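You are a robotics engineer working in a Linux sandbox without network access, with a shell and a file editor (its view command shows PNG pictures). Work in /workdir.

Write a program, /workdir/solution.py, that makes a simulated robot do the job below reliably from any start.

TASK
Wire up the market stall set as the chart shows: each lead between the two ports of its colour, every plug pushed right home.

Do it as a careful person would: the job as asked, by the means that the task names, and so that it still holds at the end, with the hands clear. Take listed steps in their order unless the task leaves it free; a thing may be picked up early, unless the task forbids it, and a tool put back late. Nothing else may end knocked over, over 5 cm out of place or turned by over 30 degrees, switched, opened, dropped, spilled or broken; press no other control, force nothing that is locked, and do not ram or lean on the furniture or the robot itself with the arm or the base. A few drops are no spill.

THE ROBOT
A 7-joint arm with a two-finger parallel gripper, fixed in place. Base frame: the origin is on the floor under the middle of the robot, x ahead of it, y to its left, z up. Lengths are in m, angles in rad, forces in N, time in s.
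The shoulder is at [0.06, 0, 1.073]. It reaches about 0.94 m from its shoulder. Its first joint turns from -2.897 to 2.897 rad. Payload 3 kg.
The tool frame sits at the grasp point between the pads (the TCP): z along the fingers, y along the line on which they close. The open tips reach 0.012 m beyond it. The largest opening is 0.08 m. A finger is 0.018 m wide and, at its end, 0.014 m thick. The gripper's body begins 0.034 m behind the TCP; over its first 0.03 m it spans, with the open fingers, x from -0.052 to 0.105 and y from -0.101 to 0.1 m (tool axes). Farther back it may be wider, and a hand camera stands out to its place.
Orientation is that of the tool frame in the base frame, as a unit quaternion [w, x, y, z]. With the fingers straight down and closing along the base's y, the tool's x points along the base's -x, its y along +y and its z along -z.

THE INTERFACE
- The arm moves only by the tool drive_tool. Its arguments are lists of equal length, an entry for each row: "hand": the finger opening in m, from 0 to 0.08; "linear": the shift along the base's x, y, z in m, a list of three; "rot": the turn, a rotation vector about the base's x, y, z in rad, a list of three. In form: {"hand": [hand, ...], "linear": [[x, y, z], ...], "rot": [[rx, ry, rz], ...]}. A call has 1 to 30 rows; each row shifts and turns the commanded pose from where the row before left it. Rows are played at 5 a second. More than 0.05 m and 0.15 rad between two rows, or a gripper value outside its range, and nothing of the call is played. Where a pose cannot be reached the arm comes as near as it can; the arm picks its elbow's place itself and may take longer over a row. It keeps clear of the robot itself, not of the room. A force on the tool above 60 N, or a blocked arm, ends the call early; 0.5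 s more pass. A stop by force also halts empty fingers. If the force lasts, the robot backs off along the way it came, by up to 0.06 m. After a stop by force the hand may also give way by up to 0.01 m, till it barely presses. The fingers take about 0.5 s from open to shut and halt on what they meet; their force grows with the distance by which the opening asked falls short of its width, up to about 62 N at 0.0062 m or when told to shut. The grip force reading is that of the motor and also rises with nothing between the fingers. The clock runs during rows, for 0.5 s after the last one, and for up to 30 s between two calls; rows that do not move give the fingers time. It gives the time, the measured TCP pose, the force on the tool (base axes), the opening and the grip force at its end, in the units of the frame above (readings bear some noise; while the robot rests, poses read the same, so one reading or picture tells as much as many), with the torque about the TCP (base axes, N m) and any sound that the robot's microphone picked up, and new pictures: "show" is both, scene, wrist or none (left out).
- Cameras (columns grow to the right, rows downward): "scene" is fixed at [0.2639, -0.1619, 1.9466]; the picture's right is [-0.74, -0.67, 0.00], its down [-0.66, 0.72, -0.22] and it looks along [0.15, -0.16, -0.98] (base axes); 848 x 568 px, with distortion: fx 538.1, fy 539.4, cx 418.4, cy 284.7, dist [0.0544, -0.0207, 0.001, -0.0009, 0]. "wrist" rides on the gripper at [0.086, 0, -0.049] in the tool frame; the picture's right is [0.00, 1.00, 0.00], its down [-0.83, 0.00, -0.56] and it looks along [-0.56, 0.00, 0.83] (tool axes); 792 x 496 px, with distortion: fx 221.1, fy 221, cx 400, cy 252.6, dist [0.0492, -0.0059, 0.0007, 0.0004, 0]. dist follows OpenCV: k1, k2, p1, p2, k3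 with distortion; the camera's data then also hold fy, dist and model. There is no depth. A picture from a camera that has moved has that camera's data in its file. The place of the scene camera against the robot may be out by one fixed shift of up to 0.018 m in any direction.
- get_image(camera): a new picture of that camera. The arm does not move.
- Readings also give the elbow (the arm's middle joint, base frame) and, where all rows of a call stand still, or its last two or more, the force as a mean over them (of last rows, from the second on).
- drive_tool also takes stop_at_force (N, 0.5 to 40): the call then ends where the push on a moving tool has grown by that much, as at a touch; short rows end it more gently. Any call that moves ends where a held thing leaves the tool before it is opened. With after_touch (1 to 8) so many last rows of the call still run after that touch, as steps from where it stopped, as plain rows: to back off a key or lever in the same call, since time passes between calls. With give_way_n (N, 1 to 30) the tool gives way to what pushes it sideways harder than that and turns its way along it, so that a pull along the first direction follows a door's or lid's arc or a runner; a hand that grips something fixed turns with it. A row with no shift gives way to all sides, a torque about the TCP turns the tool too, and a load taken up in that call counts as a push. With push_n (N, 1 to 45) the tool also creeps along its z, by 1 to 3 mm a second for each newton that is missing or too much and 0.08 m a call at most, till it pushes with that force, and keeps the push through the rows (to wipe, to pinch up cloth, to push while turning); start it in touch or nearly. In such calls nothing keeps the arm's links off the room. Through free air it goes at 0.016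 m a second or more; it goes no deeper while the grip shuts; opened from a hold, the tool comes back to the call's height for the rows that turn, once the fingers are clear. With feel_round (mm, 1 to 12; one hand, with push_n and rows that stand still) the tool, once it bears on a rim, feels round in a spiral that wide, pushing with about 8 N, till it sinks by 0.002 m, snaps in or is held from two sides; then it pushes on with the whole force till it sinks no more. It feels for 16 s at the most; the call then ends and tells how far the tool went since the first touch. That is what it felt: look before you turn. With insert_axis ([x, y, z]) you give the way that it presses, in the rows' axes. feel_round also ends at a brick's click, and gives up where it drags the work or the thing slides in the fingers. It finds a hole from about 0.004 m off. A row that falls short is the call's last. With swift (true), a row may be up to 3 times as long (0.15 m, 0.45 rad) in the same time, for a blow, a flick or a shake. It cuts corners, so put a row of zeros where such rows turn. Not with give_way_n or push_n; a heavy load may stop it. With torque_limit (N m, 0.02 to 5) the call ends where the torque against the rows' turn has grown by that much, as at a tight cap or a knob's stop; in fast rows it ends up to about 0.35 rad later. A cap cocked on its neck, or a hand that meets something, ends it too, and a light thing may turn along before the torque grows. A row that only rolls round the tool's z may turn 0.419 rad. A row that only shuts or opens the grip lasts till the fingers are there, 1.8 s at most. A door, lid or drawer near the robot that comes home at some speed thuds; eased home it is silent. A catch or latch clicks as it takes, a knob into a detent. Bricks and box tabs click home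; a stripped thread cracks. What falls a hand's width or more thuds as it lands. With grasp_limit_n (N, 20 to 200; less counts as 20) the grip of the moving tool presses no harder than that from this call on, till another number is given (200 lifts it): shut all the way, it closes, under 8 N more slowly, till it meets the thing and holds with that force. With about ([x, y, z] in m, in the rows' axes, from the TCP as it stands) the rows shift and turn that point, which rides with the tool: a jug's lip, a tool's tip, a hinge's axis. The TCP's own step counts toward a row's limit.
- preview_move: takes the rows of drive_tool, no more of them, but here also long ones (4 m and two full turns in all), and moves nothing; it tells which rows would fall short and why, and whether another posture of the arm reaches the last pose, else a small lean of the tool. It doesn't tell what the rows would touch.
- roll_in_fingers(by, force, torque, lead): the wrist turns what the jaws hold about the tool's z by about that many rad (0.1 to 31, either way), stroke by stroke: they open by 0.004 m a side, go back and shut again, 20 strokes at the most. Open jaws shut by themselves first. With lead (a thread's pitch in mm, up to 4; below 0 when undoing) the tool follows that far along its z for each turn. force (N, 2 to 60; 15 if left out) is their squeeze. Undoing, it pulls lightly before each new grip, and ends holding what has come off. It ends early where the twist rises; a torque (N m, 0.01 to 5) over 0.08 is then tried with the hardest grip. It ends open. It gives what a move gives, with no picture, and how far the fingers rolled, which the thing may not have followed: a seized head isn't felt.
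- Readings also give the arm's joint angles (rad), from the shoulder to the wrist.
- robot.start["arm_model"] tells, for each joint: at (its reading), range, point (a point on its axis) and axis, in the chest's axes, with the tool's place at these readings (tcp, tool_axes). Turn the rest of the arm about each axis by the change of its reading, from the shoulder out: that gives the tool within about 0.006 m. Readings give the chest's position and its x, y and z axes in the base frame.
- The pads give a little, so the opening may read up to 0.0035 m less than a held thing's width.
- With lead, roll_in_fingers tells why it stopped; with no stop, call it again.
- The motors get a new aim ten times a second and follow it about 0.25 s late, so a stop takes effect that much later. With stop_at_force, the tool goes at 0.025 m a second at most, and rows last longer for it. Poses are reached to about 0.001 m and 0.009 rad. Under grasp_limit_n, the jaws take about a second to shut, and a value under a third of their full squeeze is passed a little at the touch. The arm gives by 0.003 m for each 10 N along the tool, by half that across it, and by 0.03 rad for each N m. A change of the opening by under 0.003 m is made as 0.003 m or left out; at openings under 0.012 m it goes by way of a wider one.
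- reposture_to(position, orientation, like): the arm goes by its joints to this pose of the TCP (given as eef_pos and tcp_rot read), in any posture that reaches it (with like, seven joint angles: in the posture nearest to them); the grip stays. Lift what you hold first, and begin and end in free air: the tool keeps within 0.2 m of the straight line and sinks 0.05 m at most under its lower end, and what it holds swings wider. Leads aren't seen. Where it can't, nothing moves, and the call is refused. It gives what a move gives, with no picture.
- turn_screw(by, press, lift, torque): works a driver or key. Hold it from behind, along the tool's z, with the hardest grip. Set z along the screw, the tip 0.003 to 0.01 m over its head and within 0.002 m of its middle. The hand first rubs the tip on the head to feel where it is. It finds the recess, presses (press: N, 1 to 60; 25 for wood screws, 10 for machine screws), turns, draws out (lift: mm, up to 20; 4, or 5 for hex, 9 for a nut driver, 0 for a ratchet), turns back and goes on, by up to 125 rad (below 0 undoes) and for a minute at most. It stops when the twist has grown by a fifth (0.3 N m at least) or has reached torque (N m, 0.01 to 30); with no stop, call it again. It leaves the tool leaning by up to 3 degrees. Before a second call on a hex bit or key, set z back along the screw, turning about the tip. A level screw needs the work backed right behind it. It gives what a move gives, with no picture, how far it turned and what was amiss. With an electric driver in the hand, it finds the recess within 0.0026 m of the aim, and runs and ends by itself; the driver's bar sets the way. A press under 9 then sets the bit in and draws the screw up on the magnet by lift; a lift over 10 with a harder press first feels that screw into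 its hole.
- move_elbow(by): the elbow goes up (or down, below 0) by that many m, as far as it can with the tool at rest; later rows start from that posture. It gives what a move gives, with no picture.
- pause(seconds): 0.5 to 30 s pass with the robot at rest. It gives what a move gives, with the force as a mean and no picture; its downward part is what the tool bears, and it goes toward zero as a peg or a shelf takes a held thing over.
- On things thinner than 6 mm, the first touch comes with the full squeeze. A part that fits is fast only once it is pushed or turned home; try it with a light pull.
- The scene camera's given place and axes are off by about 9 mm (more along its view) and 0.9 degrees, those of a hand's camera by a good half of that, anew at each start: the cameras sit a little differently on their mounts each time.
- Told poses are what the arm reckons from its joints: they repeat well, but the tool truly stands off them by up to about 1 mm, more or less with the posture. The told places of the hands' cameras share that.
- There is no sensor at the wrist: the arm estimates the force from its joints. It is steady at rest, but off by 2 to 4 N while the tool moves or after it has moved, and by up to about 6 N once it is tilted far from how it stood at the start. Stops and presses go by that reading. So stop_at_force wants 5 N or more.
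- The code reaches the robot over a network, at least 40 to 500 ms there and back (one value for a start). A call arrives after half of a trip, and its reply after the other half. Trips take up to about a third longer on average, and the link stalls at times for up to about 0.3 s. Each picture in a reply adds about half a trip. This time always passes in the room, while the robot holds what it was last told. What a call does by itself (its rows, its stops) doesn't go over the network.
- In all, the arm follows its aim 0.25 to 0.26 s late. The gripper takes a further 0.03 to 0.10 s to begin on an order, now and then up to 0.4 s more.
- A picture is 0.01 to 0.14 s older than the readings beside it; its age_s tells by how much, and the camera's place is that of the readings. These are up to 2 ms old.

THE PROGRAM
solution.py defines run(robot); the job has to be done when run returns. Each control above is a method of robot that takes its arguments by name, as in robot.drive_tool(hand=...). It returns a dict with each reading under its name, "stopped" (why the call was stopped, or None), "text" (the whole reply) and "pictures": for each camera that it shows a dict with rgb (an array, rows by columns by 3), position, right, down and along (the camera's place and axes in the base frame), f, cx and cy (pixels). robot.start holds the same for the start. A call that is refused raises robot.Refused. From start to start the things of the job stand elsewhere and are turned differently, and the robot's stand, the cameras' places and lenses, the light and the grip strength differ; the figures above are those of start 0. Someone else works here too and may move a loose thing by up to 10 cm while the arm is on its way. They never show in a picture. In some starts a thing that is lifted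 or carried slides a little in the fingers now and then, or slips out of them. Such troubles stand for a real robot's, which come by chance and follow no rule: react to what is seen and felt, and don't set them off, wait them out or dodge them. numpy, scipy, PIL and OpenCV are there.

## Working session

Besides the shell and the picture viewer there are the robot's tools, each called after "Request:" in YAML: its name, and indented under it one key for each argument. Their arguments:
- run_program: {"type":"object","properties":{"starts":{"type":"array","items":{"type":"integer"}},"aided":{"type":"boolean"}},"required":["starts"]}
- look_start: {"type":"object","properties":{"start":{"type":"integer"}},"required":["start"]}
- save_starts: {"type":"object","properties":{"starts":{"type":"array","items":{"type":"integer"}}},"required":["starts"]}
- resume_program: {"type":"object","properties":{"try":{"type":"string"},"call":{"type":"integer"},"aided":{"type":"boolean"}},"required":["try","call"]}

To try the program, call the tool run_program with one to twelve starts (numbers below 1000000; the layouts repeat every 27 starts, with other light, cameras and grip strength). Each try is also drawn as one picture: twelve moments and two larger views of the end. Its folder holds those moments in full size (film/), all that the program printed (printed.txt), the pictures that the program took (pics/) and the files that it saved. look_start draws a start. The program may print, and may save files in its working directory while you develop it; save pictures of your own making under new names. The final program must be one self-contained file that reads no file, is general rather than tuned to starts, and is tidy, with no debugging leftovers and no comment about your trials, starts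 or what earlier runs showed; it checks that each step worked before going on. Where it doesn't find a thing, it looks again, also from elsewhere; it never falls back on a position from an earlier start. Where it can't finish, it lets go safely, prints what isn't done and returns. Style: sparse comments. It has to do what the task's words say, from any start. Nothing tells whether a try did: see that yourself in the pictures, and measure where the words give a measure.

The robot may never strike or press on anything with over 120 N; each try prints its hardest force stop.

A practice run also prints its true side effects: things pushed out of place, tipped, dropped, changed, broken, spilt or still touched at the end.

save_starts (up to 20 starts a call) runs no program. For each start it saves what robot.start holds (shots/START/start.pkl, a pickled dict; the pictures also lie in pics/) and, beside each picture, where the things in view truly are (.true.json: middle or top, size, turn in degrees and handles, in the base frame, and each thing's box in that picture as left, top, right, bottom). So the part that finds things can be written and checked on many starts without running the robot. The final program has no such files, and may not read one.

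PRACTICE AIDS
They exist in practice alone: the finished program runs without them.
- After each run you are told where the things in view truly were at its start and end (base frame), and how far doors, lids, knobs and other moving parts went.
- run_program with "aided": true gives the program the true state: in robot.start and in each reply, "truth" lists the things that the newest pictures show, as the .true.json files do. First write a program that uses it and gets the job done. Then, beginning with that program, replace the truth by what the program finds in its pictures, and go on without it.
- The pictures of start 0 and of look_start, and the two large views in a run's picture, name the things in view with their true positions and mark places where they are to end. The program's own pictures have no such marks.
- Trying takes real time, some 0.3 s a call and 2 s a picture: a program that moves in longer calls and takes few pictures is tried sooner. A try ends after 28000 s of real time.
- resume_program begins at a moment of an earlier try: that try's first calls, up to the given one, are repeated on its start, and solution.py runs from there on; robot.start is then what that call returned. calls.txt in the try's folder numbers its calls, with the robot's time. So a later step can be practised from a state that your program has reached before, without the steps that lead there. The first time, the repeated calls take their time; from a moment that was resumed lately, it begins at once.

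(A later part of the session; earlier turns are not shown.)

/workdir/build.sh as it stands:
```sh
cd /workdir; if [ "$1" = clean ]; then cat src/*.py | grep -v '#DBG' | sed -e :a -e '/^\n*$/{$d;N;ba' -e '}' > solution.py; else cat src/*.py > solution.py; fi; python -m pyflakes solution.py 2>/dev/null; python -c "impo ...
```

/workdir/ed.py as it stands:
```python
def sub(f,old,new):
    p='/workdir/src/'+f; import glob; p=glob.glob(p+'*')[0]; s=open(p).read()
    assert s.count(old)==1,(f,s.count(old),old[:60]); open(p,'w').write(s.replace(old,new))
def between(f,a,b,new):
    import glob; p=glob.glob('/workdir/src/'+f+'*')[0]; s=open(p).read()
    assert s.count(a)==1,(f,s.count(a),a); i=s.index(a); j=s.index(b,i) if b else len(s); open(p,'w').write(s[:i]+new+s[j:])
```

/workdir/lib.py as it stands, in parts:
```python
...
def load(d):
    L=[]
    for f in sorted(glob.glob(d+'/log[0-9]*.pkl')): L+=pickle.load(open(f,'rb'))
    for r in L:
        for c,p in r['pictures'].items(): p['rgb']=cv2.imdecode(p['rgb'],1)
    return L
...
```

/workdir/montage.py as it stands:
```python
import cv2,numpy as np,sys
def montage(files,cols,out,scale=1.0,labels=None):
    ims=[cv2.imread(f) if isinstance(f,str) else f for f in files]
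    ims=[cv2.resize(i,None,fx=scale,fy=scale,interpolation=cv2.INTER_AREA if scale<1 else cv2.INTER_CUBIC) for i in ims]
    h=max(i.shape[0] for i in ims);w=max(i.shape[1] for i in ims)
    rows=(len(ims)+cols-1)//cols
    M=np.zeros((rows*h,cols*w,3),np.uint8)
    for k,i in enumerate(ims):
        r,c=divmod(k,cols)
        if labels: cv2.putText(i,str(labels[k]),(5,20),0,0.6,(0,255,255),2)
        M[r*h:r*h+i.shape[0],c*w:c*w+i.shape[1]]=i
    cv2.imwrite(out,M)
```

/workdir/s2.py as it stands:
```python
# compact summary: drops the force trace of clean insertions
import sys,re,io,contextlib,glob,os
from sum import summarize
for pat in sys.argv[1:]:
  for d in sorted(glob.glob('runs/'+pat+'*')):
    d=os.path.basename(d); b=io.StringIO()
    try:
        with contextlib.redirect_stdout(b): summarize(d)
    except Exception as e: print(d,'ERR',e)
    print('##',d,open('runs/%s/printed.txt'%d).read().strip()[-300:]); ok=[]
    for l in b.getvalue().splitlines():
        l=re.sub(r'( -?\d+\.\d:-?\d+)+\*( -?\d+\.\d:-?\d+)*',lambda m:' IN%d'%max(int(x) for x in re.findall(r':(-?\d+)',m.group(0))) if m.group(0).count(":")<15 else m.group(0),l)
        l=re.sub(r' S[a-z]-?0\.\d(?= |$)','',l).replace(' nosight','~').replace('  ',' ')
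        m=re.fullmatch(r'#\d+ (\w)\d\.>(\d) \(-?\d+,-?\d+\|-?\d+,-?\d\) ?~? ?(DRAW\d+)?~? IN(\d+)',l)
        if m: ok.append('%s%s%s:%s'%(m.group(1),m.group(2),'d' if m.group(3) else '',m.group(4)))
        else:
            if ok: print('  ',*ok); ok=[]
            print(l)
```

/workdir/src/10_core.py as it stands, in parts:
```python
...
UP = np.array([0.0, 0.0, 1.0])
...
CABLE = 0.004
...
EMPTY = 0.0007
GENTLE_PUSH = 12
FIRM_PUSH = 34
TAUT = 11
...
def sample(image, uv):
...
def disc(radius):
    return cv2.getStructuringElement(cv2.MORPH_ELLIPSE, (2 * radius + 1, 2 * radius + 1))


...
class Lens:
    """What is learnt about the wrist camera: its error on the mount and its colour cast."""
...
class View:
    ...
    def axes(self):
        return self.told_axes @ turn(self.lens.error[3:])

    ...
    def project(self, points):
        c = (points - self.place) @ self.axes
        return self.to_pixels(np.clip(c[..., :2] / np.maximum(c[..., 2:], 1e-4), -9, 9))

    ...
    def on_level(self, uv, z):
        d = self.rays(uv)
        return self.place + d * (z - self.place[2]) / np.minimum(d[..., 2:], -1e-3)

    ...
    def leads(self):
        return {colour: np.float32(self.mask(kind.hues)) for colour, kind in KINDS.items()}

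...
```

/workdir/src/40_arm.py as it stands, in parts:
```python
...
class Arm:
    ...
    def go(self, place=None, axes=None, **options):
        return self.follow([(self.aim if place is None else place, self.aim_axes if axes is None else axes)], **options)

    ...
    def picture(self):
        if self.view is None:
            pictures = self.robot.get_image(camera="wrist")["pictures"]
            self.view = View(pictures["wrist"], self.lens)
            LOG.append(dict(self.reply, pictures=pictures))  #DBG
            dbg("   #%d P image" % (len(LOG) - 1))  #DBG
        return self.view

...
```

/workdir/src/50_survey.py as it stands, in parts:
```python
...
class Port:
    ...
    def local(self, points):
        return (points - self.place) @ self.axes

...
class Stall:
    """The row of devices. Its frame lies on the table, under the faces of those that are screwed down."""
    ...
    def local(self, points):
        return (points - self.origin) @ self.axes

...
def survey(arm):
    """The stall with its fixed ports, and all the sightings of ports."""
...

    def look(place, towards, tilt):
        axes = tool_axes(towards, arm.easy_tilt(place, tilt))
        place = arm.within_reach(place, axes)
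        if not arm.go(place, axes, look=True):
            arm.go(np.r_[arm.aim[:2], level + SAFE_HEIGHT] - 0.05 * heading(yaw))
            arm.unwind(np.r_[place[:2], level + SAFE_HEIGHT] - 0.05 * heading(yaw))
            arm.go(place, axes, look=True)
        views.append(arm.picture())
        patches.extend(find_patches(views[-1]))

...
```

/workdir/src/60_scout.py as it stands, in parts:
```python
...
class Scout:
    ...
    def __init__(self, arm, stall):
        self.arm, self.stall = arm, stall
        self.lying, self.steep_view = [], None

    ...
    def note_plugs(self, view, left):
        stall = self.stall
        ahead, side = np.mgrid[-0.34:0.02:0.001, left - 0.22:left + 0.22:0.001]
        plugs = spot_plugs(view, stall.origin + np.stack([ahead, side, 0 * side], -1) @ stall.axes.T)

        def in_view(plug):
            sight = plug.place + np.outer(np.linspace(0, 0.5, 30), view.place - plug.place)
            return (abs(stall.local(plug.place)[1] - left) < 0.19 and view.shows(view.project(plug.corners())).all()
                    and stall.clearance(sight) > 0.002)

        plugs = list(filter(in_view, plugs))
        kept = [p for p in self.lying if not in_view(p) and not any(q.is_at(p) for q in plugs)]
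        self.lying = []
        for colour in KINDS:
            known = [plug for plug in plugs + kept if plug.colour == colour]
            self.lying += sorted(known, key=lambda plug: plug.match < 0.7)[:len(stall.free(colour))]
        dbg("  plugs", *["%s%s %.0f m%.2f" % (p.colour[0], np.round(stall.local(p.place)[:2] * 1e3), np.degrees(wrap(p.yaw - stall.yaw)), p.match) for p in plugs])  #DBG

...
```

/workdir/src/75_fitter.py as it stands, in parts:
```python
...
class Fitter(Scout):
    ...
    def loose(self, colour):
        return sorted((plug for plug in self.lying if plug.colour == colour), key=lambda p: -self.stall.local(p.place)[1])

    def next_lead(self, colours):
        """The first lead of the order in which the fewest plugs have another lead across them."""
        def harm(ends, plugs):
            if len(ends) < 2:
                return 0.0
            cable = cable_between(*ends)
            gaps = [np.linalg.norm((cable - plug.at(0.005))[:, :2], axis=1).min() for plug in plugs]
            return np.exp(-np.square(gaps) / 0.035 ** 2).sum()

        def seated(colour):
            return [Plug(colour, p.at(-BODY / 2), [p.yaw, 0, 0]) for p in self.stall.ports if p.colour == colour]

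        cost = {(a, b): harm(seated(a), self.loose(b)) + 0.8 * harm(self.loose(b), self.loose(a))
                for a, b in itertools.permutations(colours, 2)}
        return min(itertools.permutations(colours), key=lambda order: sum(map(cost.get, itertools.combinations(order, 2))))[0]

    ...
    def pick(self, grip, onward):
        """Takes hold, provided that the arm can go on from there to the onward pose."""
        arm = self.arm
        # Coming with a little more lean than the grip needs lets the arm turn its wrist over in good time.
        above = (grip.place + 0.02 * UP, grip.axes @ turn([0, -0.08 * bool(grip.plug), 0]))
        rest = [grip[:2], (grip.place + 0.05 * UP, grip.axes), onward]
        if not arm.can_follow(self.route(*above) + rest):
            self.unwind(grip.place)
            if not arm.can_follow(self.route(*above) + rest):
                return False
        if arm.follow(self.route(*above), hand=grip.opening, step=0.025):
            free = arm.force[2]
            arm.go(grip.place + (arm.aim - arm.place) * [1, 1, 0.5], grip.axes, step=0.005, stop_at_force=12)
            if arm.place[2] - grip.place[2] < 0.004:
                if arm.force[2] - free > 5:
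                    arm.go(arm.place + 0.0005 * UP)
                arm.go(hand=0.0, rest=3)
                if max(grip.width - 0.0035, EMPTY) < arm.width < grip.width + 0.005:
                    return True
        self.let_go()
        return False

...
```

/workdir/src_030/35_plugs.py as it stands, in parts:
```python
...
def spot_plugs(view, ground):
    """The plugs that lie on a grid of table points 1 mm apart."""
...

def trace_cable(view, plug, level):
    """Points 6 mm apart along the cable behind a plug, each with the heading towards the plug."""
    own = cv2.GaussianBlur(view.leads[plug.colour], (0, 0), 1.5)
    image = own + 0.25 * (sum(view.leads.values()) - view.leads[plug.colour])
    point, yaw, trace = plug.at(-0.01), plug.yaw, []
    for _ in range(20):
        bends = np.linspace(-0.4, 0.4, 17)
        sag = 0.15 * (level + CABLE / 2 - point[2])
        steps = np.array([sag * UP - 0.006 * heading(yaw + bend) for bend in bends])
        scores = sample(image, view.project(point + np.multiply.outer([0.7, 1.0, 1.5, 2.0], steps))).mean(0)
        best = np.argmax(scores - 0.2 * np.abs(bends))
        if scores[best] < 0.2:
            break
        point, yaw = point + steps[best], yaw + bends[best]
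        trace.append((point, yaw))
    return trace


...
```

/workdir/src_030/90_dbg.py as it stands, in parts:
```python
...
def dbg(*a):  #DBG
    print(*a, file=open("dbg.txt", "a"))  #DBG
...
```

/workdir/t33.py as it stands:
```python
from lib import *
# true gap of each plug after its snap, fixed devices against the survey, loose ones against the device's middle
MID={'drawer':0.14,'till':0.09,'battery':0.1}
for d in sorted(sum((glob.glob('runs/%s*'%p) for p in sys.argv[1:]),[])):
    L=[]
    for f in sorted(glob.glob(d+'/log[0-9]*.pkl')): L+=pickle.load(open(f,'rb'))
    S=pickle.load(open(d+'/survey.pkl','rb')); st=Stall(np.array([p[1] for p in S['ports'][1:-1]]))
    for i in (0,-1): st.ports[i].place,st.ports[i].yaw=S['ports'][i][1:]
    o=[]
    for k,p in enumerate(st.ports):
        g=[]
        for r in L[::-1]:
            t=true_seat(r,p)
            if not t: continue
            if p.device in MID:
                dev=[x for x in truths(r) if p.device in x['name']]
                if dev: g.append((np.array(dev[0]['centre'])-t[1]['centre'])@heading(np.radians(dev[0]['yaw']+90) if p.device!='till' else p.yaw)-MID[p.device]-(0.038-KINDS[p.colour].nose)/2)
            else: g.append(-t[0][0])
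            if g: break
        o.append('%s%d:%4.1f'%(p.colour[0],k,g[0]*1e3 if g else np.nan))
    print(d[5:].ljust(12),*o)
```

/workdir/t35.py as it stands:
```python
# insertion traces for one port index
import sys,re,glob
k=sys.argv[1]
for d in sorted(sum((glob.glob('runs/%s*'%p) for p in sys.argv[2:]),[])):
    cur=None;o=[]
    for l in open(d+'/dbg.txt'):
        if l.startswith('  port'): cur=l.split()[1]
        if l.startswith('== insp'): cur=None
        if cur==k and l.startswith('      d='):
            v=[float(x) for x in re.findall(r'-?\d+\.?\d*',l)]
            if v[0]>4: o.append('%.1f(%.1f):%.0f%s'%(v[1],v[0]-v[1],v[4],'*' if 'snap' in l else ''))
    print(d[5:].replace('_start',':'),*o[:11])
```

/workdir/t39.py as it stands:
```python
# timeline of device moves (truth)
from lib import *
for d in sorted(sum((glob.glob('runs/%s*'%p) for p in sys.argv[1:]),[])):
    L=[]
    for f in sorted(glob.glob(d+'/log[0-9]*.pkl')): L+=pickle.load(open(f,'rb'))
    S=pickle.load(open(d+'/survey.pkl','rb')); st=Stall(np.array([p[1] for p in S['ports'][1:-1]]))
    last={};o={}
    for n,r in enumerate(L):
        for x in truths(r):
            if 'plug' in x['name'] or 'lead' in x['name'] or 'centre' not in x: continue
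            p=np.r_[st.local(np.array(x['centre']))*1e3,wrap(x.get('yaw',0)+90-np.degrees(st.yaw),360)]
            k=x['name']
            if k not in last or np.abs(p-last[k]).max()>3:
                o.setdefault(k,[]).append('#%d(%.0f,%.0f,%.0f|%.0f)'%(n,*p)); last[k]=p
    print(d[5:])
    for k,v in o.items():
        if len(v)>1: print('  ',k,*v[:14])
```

```bash
cd /workdir && cat > t45.py <<'E'
# per run and port: last load before the snap / load at the snap reading
import sys,re,glob,os
for d in sorted(sum((glob.glob('runs/%s*'%p) for p in sys.argv[1:]),[])):
    if not os.path.exists(d+'/dbg.txt'): continue
    cur=None;o={}
    for l in open(d+'/dbg.txt'):
        if l.startswith('  port'): cur=int(l.split()[1]); pk=0
        if l.startswith('== insp'): cur=None
        if m:=re.search(r' w 0.01\d+ (\S+)',l): g=m.group(1) if float(m.group(1))>20 else locals().get('g')
        if cur is not None and l.startswith('      d='):
            v=[float(x) for x in re.findall(r'-?\d+\.?\d*',l)]
            if 'snap' in l: o[cur]=pk; cur=None
            pk=max(pk,v[4]*(v[1]>3))
    print('%-9s'%d[5:].replace('_start',':'),g,*['%s%2.0f'%('oobbgygyrr'[k],o.get(k,-1)) for k in (0,1,2,3,4,6,5,7,8,9)])
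E
python t45.py 025 030 040 041; python t35.py 7 041_start1020
```

```text
025:10    50.5 o11 o14 b17 b14 g12 g11 y11 y17 r-1 r 9
025:17    45.2 o 6 o 4 b 4 b 5 g 3 g 5 y 5 y 6 r 5 r 7
025:4     44.8 o10 o14 b18 b10 g 9 g14 y13 y12 r18 r11
025:5     66.0 o 5 o11 b10 b12 g 9 g14 y13 y 8 r 0 r 9
025:7     58.1 o14 o25 b30 b12 g13 g21 y11 y17 r26 r24
025:8     48.9 o 6 o12 b 7 b 5 g10 g 9 y15 y 6 r 9 r 9
030:1     29.9 o 7 o 9 b 6 b 7 g10 g10 y12 y 8 r 6 r10
030:10    50.3 o12 o19 b16 b10 g12 g15 y11 y27 r19 r11
030:12    62.4 o13 o25 b32 b10 g12 g20 y14 y20 r20 r12
030:2     33.1 o13 o15 b13 b11 g12 g 8 y12 y10 r12 r14
030:3     34.3 o14 o 9 b14 b10 g 8 g11 y20 y 8 r11 r10
030:6     23.0 o12 o11 b 8 b 9 g11 g 9 y 4 y10 r11 r11
030:7     58.1 o13 o-1 b26 b14 g13 g17 y15 y28 r36 r15
030:9     54.5 o 7 o19 b15 b12 g12 g13 y 6 y12 r16 r 8
040:11    58.4 o 8 o36 b14 b 7 g 8 g 8 y 4 y10 r 9 r 7
041:1013  39.2 o 8 o13 b10 b11 g12 g10 y 8 y10 r11 r 6
041:1014  29.0 o 9 o16 b10 b11 g10 g12 y 9 y 6 r12 r 8
041:1015  63.4 o11 o20 b14 b13 g12 g14 y11 y12 r20 r12
041:1017  20.8 o10 o11 b10 b 8 g12 g11 y 6 y10 r13 r13
041:1018  34.6 o13 o12 b16 b15 g14 g13 y10 y16 r13 r11
041:1019  39.2 o11 o11 b10 b12 g10 g10 y10 y-1 r13 r14
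041:1020  33.7 o 9 o18 b17 b-1 g-1 g17 y-1 y22 r11 r11
041:1021  24.7 o12 o13 b15 b10 g12 g13 y16 y13 r15 r14
041:1020 4.1(1.0):4 5.0(2.7):10 7.1(3.2):12 7.6(5.3):18 8.4(7.1):22 13.3(4.8):15* 14.0(6.7):24 14.1(9.0):31 14.1(10.0):34 14.4(9.7):33 15.2(8.9):32
```

```bash
cd /workdir && cat > t46.py <<'E'
from lib import *
import re,os
def pieces(mask, among):
    labels = cv2.connectedComponents(np.uint8(mask))[1]
    return (np.bincount(labels[among > 0]) > 60).sum()
def overlaps(view, ground,g=2,c=9):
    uv = view.project(ground + CABLE * UP)
    masks = {colour: np.uint8(sample(mask, uv) > 0.3) for colour, mask in view.leads.items()}
    for upper, lower in itertools.permutations(masks, 2):
        bridge = cv2.dilate(masks[lower], disc(c)) & cv2.dilate(masks[upper], disc(g))
        if pieces(masks[lower] | bridge, masks[lower]) < pieces(masks[lower], masks[lower]):
            yield upper, lower
for d in sorted(sum((glob.glob('runs/%s*'%p) for p in sys.argv[1:]),[])):
    idx=[]
    for l in open(d+'/dbg.txt'):
        if m:=re.match(r'   #(\d+) ',l): n=int(m.group(1))
        if l.startswith('  plugs'): idx.append(n)
        if l.startswith('=='): break
    L=pickle.load(open(d+'/log00.pkl','rb'))+pickle.load(open(d+'/log01.pkl','rb'))
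    S=pickle.load(open(d+'/survey.pkl','rb')); st=Stall(np.array([p[1] for p in S['ports'][1:-1]])); lens=Lens(); lens.error=S['error']; lens.white=S['white']
    o=[]
    for i in idx:
        p=L[i]['pictures']['wrist']; p['rgb']=cv2.imdecode(p['rgb'],1); v=View(p,lens); left=st.local(v.place)[1]
        ahead, side = np.mgrid[-0.34:0.02:0.001, left - 0.22:left + 0.22:0.001]
        o.append(' '.join(a[0]+'>'+b[0] for a,b in overlaps(v,st.origin + np.stack([ahead, side, 0 * side], -1) @ st.axes.T)))
    print(int(d.split('start')[1])%27,*o,sep=' | ')
print(st.local(v.on_level(np.array([[400,3.]]),st.level)))
E
python t46.py 041 030
```

```text
1 | g>b r>o | g>b r>y | r>y
10 |  | r>y | 
12 |  |  | 
2 |  |  | 
3 |  | g>y | o>b
6 |  |  | 
7 |  | b>g | o>b b>g
9 |  | g>y y>g | 
14 |  |  | 
15 |  | g>y | 
16 | o>b b>o | y>g | 
18 | o>b r>b | o>r y>r | o>r y>r
19 |  | g>b | 
20 |  | o>r y>r | o>r y>r
21 | g>b | o>y g>b r>y | o>y r>y
22 |  | y>g | 
[[-0.3096  0.3275  0.    ]]
```

```bash
cd /workdir && cat > e.py <<'E'
from ed import *
sub('35','''def trace_cable(''','''def overlaps(view, ground):
    """Pairs of leads of which the first lies over the second, and so cuts it in two in the picture."""
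    def pieces(mask, bridge=0):
        return (np.bincount(cv2.connectedComponents(mask | bridge)[1][mask > 0]) > 60).sum()

    uv = view.project(ground + CABLE * UP)
    masks = {colour: np.uint8(sample(mask, uv) > 0.3) for colour, mask in view.leads.items()}
    for upper, lower in itertools.permutations(masks, 2):
        bridge = cv2.dilate(masks[lower], disc(9)) & cv2.dilate(cv2.erode(masks[upper], disc(1)), disc(3))
        if pieces(masks[lower], bridge) < pieces(masks[lower]):
            yield upper, lower


def trace_cable(''')
sub('60','''        plugs = spot_plugs(view, stall.origin + np.stack([ahead, side, 0 * side], -1) @ stall.axes.T)
''','''        ground = stall.origin + np.stack([ahead, side, 0 * side], -1) @ stall.axes.T
        plugs = spot_plugs(view, ground)
        self.overlaps.update(overlaps(view, ground))
''')
sub('60','self.lying, self.steep_view = [], None','self.lying, self.overlaps, self.steep_view = [], set(), None')
sub('75','''in which the fewest plugs have another lead across them."""''','''in which the fewest plugs and cables have another lead across them."""''')
sub('75','''0.8 * harm(self.loose(b), self.loose(a))
                for a, b''','''0.8 * harm(self.loose(b), self.loose(a))
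                + 1.5 * ((b, a) in self.overlaps) for a, b''')
sub('75','''                    arm.go(arm.place + 0.0005 * UP)
                arm.go(hand=0.0, rest=3)
''','''                    arm.go(arm.place + 0.0005 * UP)
                arm.shut(PLUG_SQUEEZE)
''')
sub('75','''                arm.go(hand=0.0, rest=3)
''','''                arm.shut(PLUG_SQUEEZE)
''')
sub('65','''arm.go(hand=0.0, rest=3)''','''arm.shut(FULL_SQUEEZE)''')
sub('40','''    def look(''','''    def shut(self, squeeze):
        self.go(hand=0.0, rest=3, grasp_limit_n=squeeze)

    def look(''')
sub('10','''GENTLE_PUSH = 12
''','''# forces in N; a plug that is held lightly can line itself up with its port
PLUG_SQUEEZE = 32
FULL_SQUEEZE = 200
GENTLE_PUSH = 12
''')
E
python e.py; python - <<'E'
s=open('t46.py').read(); i=s.index('def pieces'); j=s.index('for d in sorted'); open('t46.py','w').write(s[:i]+s[j:])
E
python t46.py 041 030_start1 030_start7; sh build.sh; python lint.py | grep -v "unused local"
```

```text
1 | g>b r>o | g>b r>y | r>y
10 |  | r>y | 
12 |  |  | 
7 |  | b>g | o>b b>g
14 |  |  | 
15 |  | g>y | 
16 | o>b b>o | y>g | 
18 | o>b | y>r | y>r
19 |  | g>b | 
20 |  | y>r | y>r
21 | g>b | g>b r>y | o>y r>y
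22 |  | y>g | 
[[-0.3096  0.3275  0.    ]]
1947 solution.py
undefined set()
unused set()
unread attrs {'off', 'grown', 'score'}
long lines 1
```

Request:
run_program:
  starts: [1019,7]
  aided: true

```text
start 1019: the program ran to its end; ended at 487 s after 263 calls; force stops 0; side effects: none; picture: runs/046_start1019/film.png
truly, at the start (base frame, m): orange lead middle [0.444, 0.516, 0.733]; orange plug middle [0.547, 0.59, 0.738], turned -74.0 degrees; orange plug middle [0.571, 0.508, 0.738], turned -74.0 degrees; blue lead middle [0.506, 0.356, 0.733]; blue plug middle [0.615, 0.419, 0.736], turned -80.0 degrees; blue plug middle [0.63, 0.335, 0.736], turned -80.0 degrees; green lead middle [0.475, 0.165, 0.733]; green plug middle [0.575, 0.242, 0.736], turned -73.0 degrees; green plug middle [0.601, 0.16, 0.736], turned -73.0 degrees; yellow lead middle [0.546, -0.018, 0.734]; yellow plug middle [0.673, 0.0, 0.738], turned -104.0 degrees; yellow plug middle [0.652, -0.084, 0.738], turned -101.0 degrees; red lead middle [0.471, 0.006, 0.733]; red plug middle [0.594, 0.042, 0.737], turned -96.0 degrees; red plug middle [0.586, -0.043, 0.737], turned -95.0 degrees
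truly, at the end (base frame, m): orange lead middle [0.56, 0.526, 0.749]; orange plug middle [0.672, 0.603, 0.771], turned -86.0 degrees; orange plug middle [0.681, 0.469, 0.771], turned -86.0 degrees; blue lead middle [0.572, 0.345, 0.751]; blue plug middle [0.683, 0.409, 0.771], turned -86.0 degrees; blue plug middle [0.691, 0.294, 0.771], turned -87.0 degrees; green lead middle [0.59, 0.137, 0.75]; green plug middle [0.695, 0.234, 0.771], turned -86.0 degrees; green plug middle [0.708, 0.054, 0.771], turned -86.0 degrees; yellow lead middle [0.616, 0.024, 0.756]; yellow plug middle [0.701, 0.174, 0.771], turned -86.0 degrees; yellow plug middle [0.717, -0.051, 0.771], turned -86.0 degrees; red lead middle [0.616, -0.151, 0.751]; red plug middle [0.719, -0.111, 0.771], turned -86.0 degrees; red plug middle [0.735, -0.214, 0.771], turned -80.0 degrees; stall till middle [0.8, 0.241, 0.86], turned -86.0 degrees

start 7: the program ran to its end; ended at 725 s after 378 calls; force stops 0; side effects: none; picture: runs/046_start7/film.png
truly, at the start (base frame, m): orange lead middle [0.673, 0.229, 0.734]; orange plug middle [0.805, 0.24, 0.738], turned -105.0 degrees; orange plug middle [0.772, 0.159, 0.738], turned -101.0 degrees; blue lead middle [0.638, 0.146, 0.735]; blue plug middle [0.756, 0.099, 0.735], turned -132.0 degrees; blue plug middle [0.697, 0.037, 0.736], turned -131.0 degrees; green lead middle [0.595, 0.077, 0.733]; green plug middle [0.678, -0.017, 0.735], turned -159.0 degrees; green plug middle [0.598, -0.048, 0.735], turned -159.0 degrees; yellow lead middle [0.421, -0.128, 0.733]; yellow plug middle [0.539, -0.173, 0.738], turned -131.0 degrees; yellow plug middle [0.484, -0.239, 0.738], turned -134.0 degrees; red lead middle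 [0.402, -0.15, 0.734]; red plug middle [0.512, -0.206, 0.736], turned -134.0 degrees; red plug middle [0.453, -0.268, 0.736], turned -137.0 degrees
truly, at the end (base frame, m): orange lead middle [0.788, 0.163, 0.749]; orange plug middle [0.916, 0.174, 0.77], turned -119.0 degrees; orange plug middle [0.875, 0.06, 0.77], turned -125.0 degrees; blue lead middle [0.73, 0.048, 0.751]; blue plug middle [0.839, 0.012, 0.77], turned -125.0 degrees; blue plug middle [0.773, -0.082, 0.77], turned -125.0 degrees; green lead middle [0.595, -0.142, 0.75]; green plug middle [0.738, -0.132, 0.77], turned -125.0 degrees; green plug middle [0.635, -0.279, 0.77], turned -125.0 degrees; yellow lead middle [0.552, -0.213, 0.748]; yellow plug middle [0.706, -0.182, 0.77], turned -125.0 degrees; yellow plug middle [0.577, -0.367, 0.77], turned -125.0 degrees; red lead middle [0.451, -0.422, 0.749]; red plug middle [0.541, -0.415, 0.77], turned -125.0 degrees; red plug middle [0.563, -0.522, 0.77], turned -137.0 degrees; battery pack middle [0.61, -0.634, 0.814], turned -138.0 degrees
```

```bash
cd /workdir; python s2.py 046 | cut -c1-420; python t33.py 046; python t45.py 046; python t39.py 046
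```

```text
## 046_start1019 
#18 g0.>4 (-134,96|13,3) h(1.9 m0.7) IN18
   g6:24 b2:24 b3:19 o1:23 o0:16 y7:25 y5:19
#190 r0.>9 (-143,-188|-10,3) D15/c4 DRAW58 SHIFTc [-167. -288.]
   r9:16 r8d:30
#246 i0 END oobbgygyrr 486.9 253
## 046_start7 
#35 o0.>0 (-174,422|19,2) h(-4.0 m0.3) IN17
#58 o0.>1 push drawer 0.01 0.0 -0.05 1.62669405557
#65 o1.>1 (-139,327|13,5) h(1.4 m0.2) 1.3:-2 1.9:2 3.4:6 5.0:6 6.5:10 6.6:16 8.5:19 9.0:25 9.0:32 9.0:35 12.8:24* 12.9:30 12.9:36 12.8:39 13.5:37 13.4:35 13.5:33
#93 b0.>2 (-111,278|-32,2) ~ 0.5:4 1.3:7 1.3:10 1.8:14 1.8:18 0.4:6 1.3:7 1.9:10 1.9:13 1.9:19 -0.6:5 -0.5:10 -0.6:6 -0.6:9 -0.5:5 -0.5:8 FAIL SHIFTb [-138. 253.]
#132 b1.>2 (-110,243|-38,1) ~ 0.6:4 1.4:8 1.5:11 2.4:16 2.5:21 0.7:3 1.5:7 2.2:9 2.2:14 2.2:17 3.8:21 6.3:20 8.8:20* 8.8:25 8.8:32 8.8:29 8.9:29 8.7:28
   b3:16
#186 r0.>9 (-170,-195|-12,2) h(1.4 m0.5) IN14
#208 r0.>8 (-185,-96|87,-0 m0.8) DRAW41 1.4:2 2.3:2 2.4:8 2.8:13 4.9:13 5.5:17 6.8:22 7.0:30 7.0:35 10.5:24* 10.5:30 10.5:38 10.4:45 10.9:44 11.0:41 11.2:41
   y7:35 y5:17
#284 g0.>6 (-177,68|-34,3) 0.6:2 1.3:8 2.4:7 2.4:14 3.6:15 4.7:23 4.8:30 4.8:33 8.6:24* 8.5:31 8.9:39 8.9:42 8.9:45 9.7:42 10.4:41 10.5:41
   g4d:21
#337 i0 Sy-0.2(m1.00 0.78) Sr1.3 Sr1.4 8.1:8 8.2:12 Sr1.4 handle 0.6358485817909241 -10.0000000000 handle 0.6492630839347839 -15.9999999999 END oobbgygyrr 724.5 366
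046_start1019 o0:-0.4 o1: 0.1 b2: 0.3 b3: 0.6 g4: 0.7 y5: 0.9 g6:-0.1 y7: 0.4 r8: 0.7 r9: 0.9
046_start7   o0:-0.3 o1:-0.5 b2:-0.2 b3: 0.3 g4: 0.4 y5:-0.1 g6: 0.5 y7:-0.4 r8: 0.2 r9: 0.7
046:1019  30.8 o10 o13 b11 b12 g11 g13 y12 y13 r13 r12
046:7     58.1 o13 o35 b21 b12 g14 g33 y13 y18 r35 r12
046_start1019
046_start7
   stall cash drawer #3(92,486,47|4) #61(103,489,47|6)
   battery pack #5(165,-372,83|-32) #26(166,-417,83|-5) #358(170,-417,83|-7) #359(168,-405,83|-13)
```

```bash
cd /workdir && ls && wc -l src/* && cat build.sh && python lint.py | grep -v "unused local"
```

```text
base.py
build.sh
dbg.txt
e.py
ed.py
exp1.py
exp10.py
exp2.py
exp3.py
exp4.py
exp5.py
exp6.py
exp7.py
exp8.py
exp9.py
layouts.py
lib.py
lint.py
m1.py
m2.py
mkexp.py
montage.py
old_60_work.py
pics
pitch.pkl
runs
s2.py
shots
show.py
solution.py
src
src_030
start0
sum.py
t.py
t1.py
t10.py
t11.py
t12.py
t13.py
t14.py
t15.py
t16.py
t17.py
t18.py
t19.py
t2.py
t20.py
t21.py
t22.py
t23.py
t24.py
t25.py
t26.py
t27.py
t28.py
t29.py
t3.py
t30.py
t31.py
t32.py
t33.py
t34.py
t35.py
t36.py
t37.py
t38.py
t39.py
t4.py
t40.py
t41.py
t42.py
t43.py
t44.py
t45.py
t46.py
t5.py
t6.py
t7.py
t8.py
t9.py
v.sh
viz
  222 src/10_core.py
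   89 src/20_ports.py
   92 src/25_calib.py
   25 src/30_leads.py
  190 src/35_plugs.py
  179 src/40_arm.py
  203 src/50_survey.py
  142 src/60_scout.py
  179 src/65_room.py
  150 src/70_socket.py
  392 src/75_fitter.py
   59 src/80_job.py
   25 src/90_dbg.py
 1947 total
cd /workdir; if [ "$1" = clean ]; then cat src/*.py | grep -v '#DBG' | sed -e :a -e '/^\n*$/{$d;N;ba' -e '}' > solution.py; else cat src/*.py > solution.py; fi; python -m pyflakes solution.py 2>/dev/null; python -c "import solution"; wc -l solution.py
undefined set()
unused set()
unread attrs {'off', 'score', 'grown'}
long lines 1
```

```bash
cd /workdir && cat src/40_arm* src/70_socket*
```

```text
# ---------------------------------------------------------------- arm

def hand_points():
    """Points on the hand in the tool frame: its body's rounded edges, the box in front, camera and flange."""
    across = np.linspace(-0.101, 0.101, 68)
    half = np.interp(np.abs(across), [0.088, 0.097, 0.101], [0.02, 0.016, 0.01])
    ring = [0.05 * heading(angle) - depth * UP for angle in np.arange(12) * np.pi / 6 for depth in (0.12, 0.2)]
    return np.concatenate(
        [np.column_stack([side * share * half, across, np.full(68, z)])
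         for side in (-1, 1) for share, z in ((0.75, -0.034), (1, -0.038), (1, -0.07), (1, -0.1))]
        + [lattice((-0.01, -0.003, 0.003, 0.01), (-0.101, 0.101), np.arange(-0.034, -0.1, -0.005)),
           lattice((-0.053, -0.04), (-0.016, 0, 0.016), (-0.047, -0.066, -0.085)),
           lattice((0.08, 0.088, 0.096), np.linspace(-0.018, 0.018, 5), (-0.051,)),
           lattice((0.111,), np.linspace(-0.018, 0.018, 5), (-0.07,)), ring])


def finger_points(opening):
    across = opening / 2 + np.array([0, 0.007, 0.014])
    return lattice((-0.009, 0, 0.009), np.r_[across, -across], (0.012, 0.002))


def finger_drop(tilt):
    """How far the lowest corner of a finger lies below the TCP."""
    return 0.009 * abs(np.sin(tilt)) + 0.012 * np.cos(tilt)


HAND = hand_points()
HAND_BODY = ((-0.018, -0.1, -0.1), (0.018, 0.1, -0.034))


class Arm:
    def __init__(self, robot):
        self.robot = robot
        self.lens = Lens()
        self.sounds = []
        self.stall, self.carried = None, np.zeros((0, 3))
        self.note(robot.start)
        self.aim, self.aim_axes = self.place, self.axes
        self.hand = min(0.08, self.width)
        model = robot.start["arm_model"]
        shoulder, elbow, wrist = (np.array(model["point"][i]) for i in (1, 3, 5))
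        self.shoulder = shoulder + robot.start["chest position"]
        self.span = np.linalg.norm(elbow - shoulder) + np.linalg.norm(wrist - elbow)
        self.wrist_back = abs((wrist - model["tcp"]) @ model["axis"][6])
        self.wrist_out = np.linalg.norm(np.cross(wrist - model["tcp"], model["axis"][6]))

    def note(self, reply):
        self.reply = reply
        self.place = np.array(reply["eef_pos"], float)
        w, x, y, z = reply["tcp_rot"]
        self.axes = Rotation.from_quat([x, y, z, w]).as_matrix()
        self.width = reply["gripper_width"]
        self.force = np.array(reply.get("mean force", reply["wrist_force"]), float)
        picture = (reply.get("pictures") or {}).get("wrist")
        self.view = View(picture, self.lens) if picture else None
        if reply.get("heard"):
            self.sounds.append(str(reply["heard"]))
        LOG.append(reply)  #DBG

    def heard(self, sound):
        return any(sound in words for words in self.sounds)

    def reach_left(self, place, axes):
        x, y, z = (place - self.shoulder) @ axes
        return self.span - np.hypot(z - self.wrist_back, np.hypot(x, y) - self.wrist_out)

    def within_reach(self, place, axes):
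        while self.reach_left(place, axes) < 0.015:
            place = place - 0.01 * heading(bearing(place - self.shoulder))
        return place

    def easy_tilt(self, place, tilt):
        """Near the shoulder the wrist cannot lean the fingers far ahead."""
        return min(tilt, max(0.1, 2.2 * (np.linalg.norm((place - self.shoulder)[:2]) - 0.36)))

    def clearance(self, place, axes):
        points = np.r_[HAND, finger_points(max(self.hand, self.width)), finger_points(self.hand), self.carried]
        return self.stall.hand_room([place], axes, points) if self.stall else 1.0

    def poses_along(self, waypoints, step=0.012, swing=0.1, start=None):
        place, axes = start or (self.aim, self.aim_axes)
        for goal, goal_axes in waypoints:
            shift, spin = goal - place, spin_between(axes, goal_axes)
            count = int(max(np.linalg.norm(shift) / step, np.linalg.norm(spin) / swing)) + 1
            for share in np.arange(1, count + 1) / count:
                yield place + share * shift, turn(share * spin) @ axes
            place, axes = goal, goal_axes

    def is_clear(self, waypoints, margin):
        return all(self.clearance(*pose) >= margin for pose in self.poses_along(waypoints))

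    def paced(self, waypoints, step, swing):
        """A pose for each row; they lie closer together where the hand is near a device."""
        last = (self.aim, self.aim_axes)
        for pose in self.poses_along(waypoints, step, swing):
            near = min(self.clearance(*pose), self.clearance(*last) + 0.006) < 0.011
            yield from self.poses_along([pose], 0.005, 0.04, last) if near else [pose]
            last = pose

    def rows_through(self, poses):
        """The robot takes rows to four decimals, so they are rounded such that they still add up."""
        poses = [(self.aim, self.aim_axes), *poses]
        rows = [np.r_[b[0] - a[0], spin_between(a[1], b[1])] for a, b in zip(poses, poses[1:])]
        return np.diff(np.round(np.cumsum([np.zeros(6), *rows], 0), 4), axis=0).round(4)

    def can_follow(self, waypoints):
        rows = self.rows_through(self.poses_along(waypoints, 1.0, 2.0))
        try:
            text = self.robot.preview_move(hand=[self.hand] * len(rows), linear=rows[:, :3].tolist(),
                                           rot=rows[:, 3:].tolist())["text"]
        except self.robot.Refused:
            return False
        dbg("   preview", text[:200])  #DBG
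        return "short" not in text

    def follow(self, waypoints, hand=None, step=0.04, swing=0.14, rest=0, look=False, **options):
        """Drives through the waypoints; False if the robot stopped or fell short."""
        narrow = self.hand
        if hand is not None:
            self.hand = round(float(hand), 4)
        rows = np.r_[self.rows_through(self.paced(waypoints, step, swing)), np.zeros((max(rest, 2 * look), 6))]
        # The fingers open only once the hand is well on its way.
        rows = np.c_[rows, np.where(np.arange(len(rows)) < (len(rows) - 3) // 2, min(narrow, self.hand), self.hand)]
        if not self.play(rows, look, **options):
            return False
        dbg_move(self, waypoints, options)  #DBG
        # A stop leaves the robot's own aim unknown; at rest in free air it shows again.
        if look and np.linalg.norm(spin_between(self.aim_axes, self.axes)) > 0.009:
            self.aim_axes = self.axes
        if look and np.linalg.norm(self.aim - self.place) > 0.002:
            self.aim = self.place
        return True

    def play(self, rows, look=False, **options):
        """A row holds a shift, a turn and an opening."""
        while len(rows):
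            part, rows = rows[:30], rows[30:]
            show = {"show": "wrist"} if look and not len(rows) else {}
            self.note(self.robot.drive_tool(hand=part[:, 6].tolist(), linear=part[:, :3].tolist(),
                                            rot=part[:, 3:6].tolist(), **show, **options))
            if self.reply["stopped"] or "out of reach" in self.reply["text"]:
                dbg_move(self, [(self.place,)], options)  #DBG
                self.aim, self.aim_axes, self.view = self.place, self.axes, None
                return False
            for row in part:
                self.aim, self.aim_axes = self.aim + row[:3], turn(row[3:6]) @ self.aim_axes
        return True

    def go(self, place=None, axes=None, **options):
        return self.follow([(self.aim if place is None else place, self.aim_axes if axes is None else axes)], **options)

    def shut(self, squeeze):
        self.go(hand=0.0, rest=3, grasp_limit_n=squeeze)

    def look(self, place=None, axes=None, **options):
        self.go(place, axes, look=True, **options)
        return self.picture()

    def picture(self):
        if self.view is None:
            pictures = self.robot.get_image(camera="wrist")["pictures"]
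            self.view = View(pictures["wrist"], self.lens)
            LOG.append(dict(self.reply, pictures=pictures))  #DBG
            dbg("   #%d P image" % (len(LOG) - 1))  #DBG
        return self.view

    def unwind(self, place):
        """Goes by the joints to a place in free air, ending with the elbow up and the wrist straight."""
        azimuth = bearing(place - self.shoulder)
        x, y, z, w = Rotation.from_matrix(tool_axes(azimuth, 0.0)).as_quat()
        try:
            self.note(self.robot.reposture_to(position=place.tolist(), orientation=[w, x, y, z],
                                              like=[azimuth, 0.0, 0.0, 2.1, 0.0, 1.0, 0.0]))
        except self.robot.Refused:
            return
        dbg("   #%d unwound" % (len(LOG) - 1), self.reply["joint angles"])  #DBG
        self.aim, self.aim_axes = self.place, self.axes


# ---------------------------------------------------------------- pushing in

class Socket:
    """Works a held plug into a port. Depths are those of the plug's tip behind the port's face."""

    def __init__(self, arm, mouth, held_tip, hold):
        self.arm, self.mouth, self.held_tip, self.hold = arm, mouth, held_tip, hold
        self.nose, self.width = KINDS[mouth.colour].nose, arm.width
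        self.slides = mouth.device not in SCREWED_DOWN
        self.usual_push = GENTLE_PUSH if self.slides else FIRM_PUSH
        self.trim, self.rest_force = np.zeros(3), np.clip(arm.force, -3, 3)
        self.depth, self.peak, self.slid = self.tip[0], 0.0, 0.0
        self.deepest = self.room_ahead()
        arm.sounds.clear()

    def room_ahead(self):
        """The depth up to which the hand keeps off the devices and within reach."""
        for depth in np.arange(0.0035, self.nose + 0.0155, 0.0005):
            place, axes = self.pose(min(depth, self.nose))
            if min(self.arm.stall.hand_room([place], axes), self.arm.reach_left(*self.pose(depth))) < 0.0005:
                break
        return depth - 0.0005

    def pose(self, depth, yaw=0.0, pitch=0.0):
        axes = tool_axes(self.mouth.yaw + yaw, self.hold.tilt - pitch, self.hold.roll)
        return self.mouth.at(*(self.trim + [depth, 0, 0])) - axes @ self.held_tip, axes

    @property
    def tip(self):
        return self.mouth.local(self.arm.place + self.arm.axes @ self.held_tip)

    @property
    def load(self):
        """The hand's force on the port: inward, left and up."""
        return (self.rest_force - self.arm.force) @ self.mouth.axes

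    @property
    def snapped(self):
        return self.arm.heard("snap")

    @property
    def past_home(self):
        return self.tip[0] > self.nose + (0.0005 if self.slides and self.load[0] > 10 else 0.003)

    def move(self, depth, yaw=0.0, pitch=0.0, step=0.003, **options):
        self.depth = min(depth, self.deepest)
        done = self.arm.go(*self.pose(self.depth, yaw, pitch), step=step, swing=0.025, **options)
        self.peak = max(self.peak, self.load[0] * (self.tip[0] > 0.002))
        dbg("      d=%.1f" % (depth * 1e3), np.round(self.tip * 1e3, 1), *np.round(self.load, 1), self.arm.reply.get("heard") or "")  #DBG
        return done and abs(self.arm.width - self.width) < 0.0015

    def give_way(self):
        self.trim[1:] -= 0.00012 * (self.load[1:] - np.clip(self.load[1:], -3, 3))

    def line_up(self):
        for depth in np.arange(-0.016, -0.14, -0.015):
            way = [self.pose(depth), self.pose(-0.016), self.pose(-0.008)]
            if self.arm.is_clear(way, 0.001):
                return self.arm.follow(way, step=0.01, swing=0.1, stop_at_force=TAUT)
        return False

    def advance(self, most):
        """Pushes on in small steps, up to the next snap; the farther in the tip is, the harder it may push."""
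        snapped = self.snapped
        while self.snapped == snapped and self.depth < self.deepest and not self.past_home:
            spare = np.clip(8 + 5000 * self.tip[0], 8, most) - self.load[0]
            inside = self.tip[0] > 0.003
            if inside:
                self.give_way()
            step = np.clip(0.0003 * spare, 0.0012, 0.0026) if inside else 0.0017
            if spare < 0 or not self.move(max(self.depth, 0) + step):
                break

    def enter(self):
        """Eases the tip past the rim and on; where it meets the rim, it tries a little to each side."""
        if not self.line_up():
            return False
        self.trim += 0.8 * np.clip([-0.008, 0, 0] - self.tip, -0.002, 0.002)
        for left, up in 0.002 * np.array([(0, 0), (0, 1), (0, -1), (1, 0), (-1, 0)]):
            centred = self.trim.copy()
            self.trim += [0, left, up]
            if not self.move(-0.003):
                break
            self.trim += 0.7 * np.clip([-0.003, left, up] - self.tip, -0.001, 0.001)
            self.rest_force = np.clip(self.arm.force, -6, 6)
            self.advance(self.usual_push)
            if self.snapped or self.tip[0] > 0.003:
                return True
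            self.move(-0.005)
            self.trim = centred
        self.leave()
        return False

    def leave(self):
        self.move(-0.025, step=0.005)

    def rock(self, most, angle):
        for yaw, pitch in angle * np.array([(0, -1), (0, 0.85), (0.5, 0), (-0.5, 0), (0, 0)]):
            if self.snapped or self.past_home or self.load[0] < 8:
                break
            self.give_way()
            self.move(self.depth + 0.0002 * np.clip(most - self.load[0], 0, 10), yaw, pitch)

    def catch_up(self):
        """Notes how far the device has slid with the plug."""
        slid = self.tip[0] - self.nose + 0.004 * (not self.snapped)
        self.mouth = self.mouth.moved(self.mouth.at(slid))
        self.arm.stall.shift(self.mouth.device, slid * self.mouth.axes[:, 0])
        self.depth, self.slid, self.deepest = self.tip[0], self.slid + slid, self.room_ahead()

    def jab(self):
        """A device that slides off under a steady push is too slow to get away from a short, quick one."""
        arm, inward = self.arm, self.mouth.axes[:, 0]
        place, axes = self.pose(self.nose + 0.011)
        if arm.stall.hand_room([place], axes, supposed=self.mouth.moved(None)) > 0:
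            self.move(self.depth - 0.005, step=0.008)
            dbg("  JAB")  #DBG
            arm.play(np.round([[*(way * inward), 0, 0, 0, arm.hand] for way in (0.028, -0.012, 0, 0.002, 0.002)], 4))
            self.catch_up()

    def push_home(self, most):
        """Pushes till the plug snaps in, rocking it a little if it binds, and then on to its stop."""
        for push, angle in ((self.usual_push, 0.07), (1.4 * self.usual_push, 0.11), (most, 0.07)):
            if not self.snapped:
                self.advance(min(push, most))
                self.rock(min(push, most), angle)
        if self.slides and self.past_home and not self.snapped:
            self.catch_up()
            self.jab()
            if self.snapped:
                # The plug now holds well enough to draw the device back.
                self.move(self.depth - self.slid - 0.004, stop_at_force=TAUT + 4)
                self.catch_up()
        if self.snapped:
            rocks = (-0.07, 0.03, 0) if self.peak > 18 else ()
            self.advance(min(self.peak + 10, 1.3 * self.usual_push))
            for pitch in rocks:
                self.move(self.depth, pitch=pitch)
        return self.snapped

    def holds(self):
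        """Whether the socket keeps the plug from following the hand to either side."""
        depth, places = self.tip[0] - 0.001, []
        for side in (0.0015, -0.003, 0.0015):
            self.trim[1] += side
            self.move(depth)
            places.append(self.tip[1])
        return places[0] - places[1] < 0.0018
```

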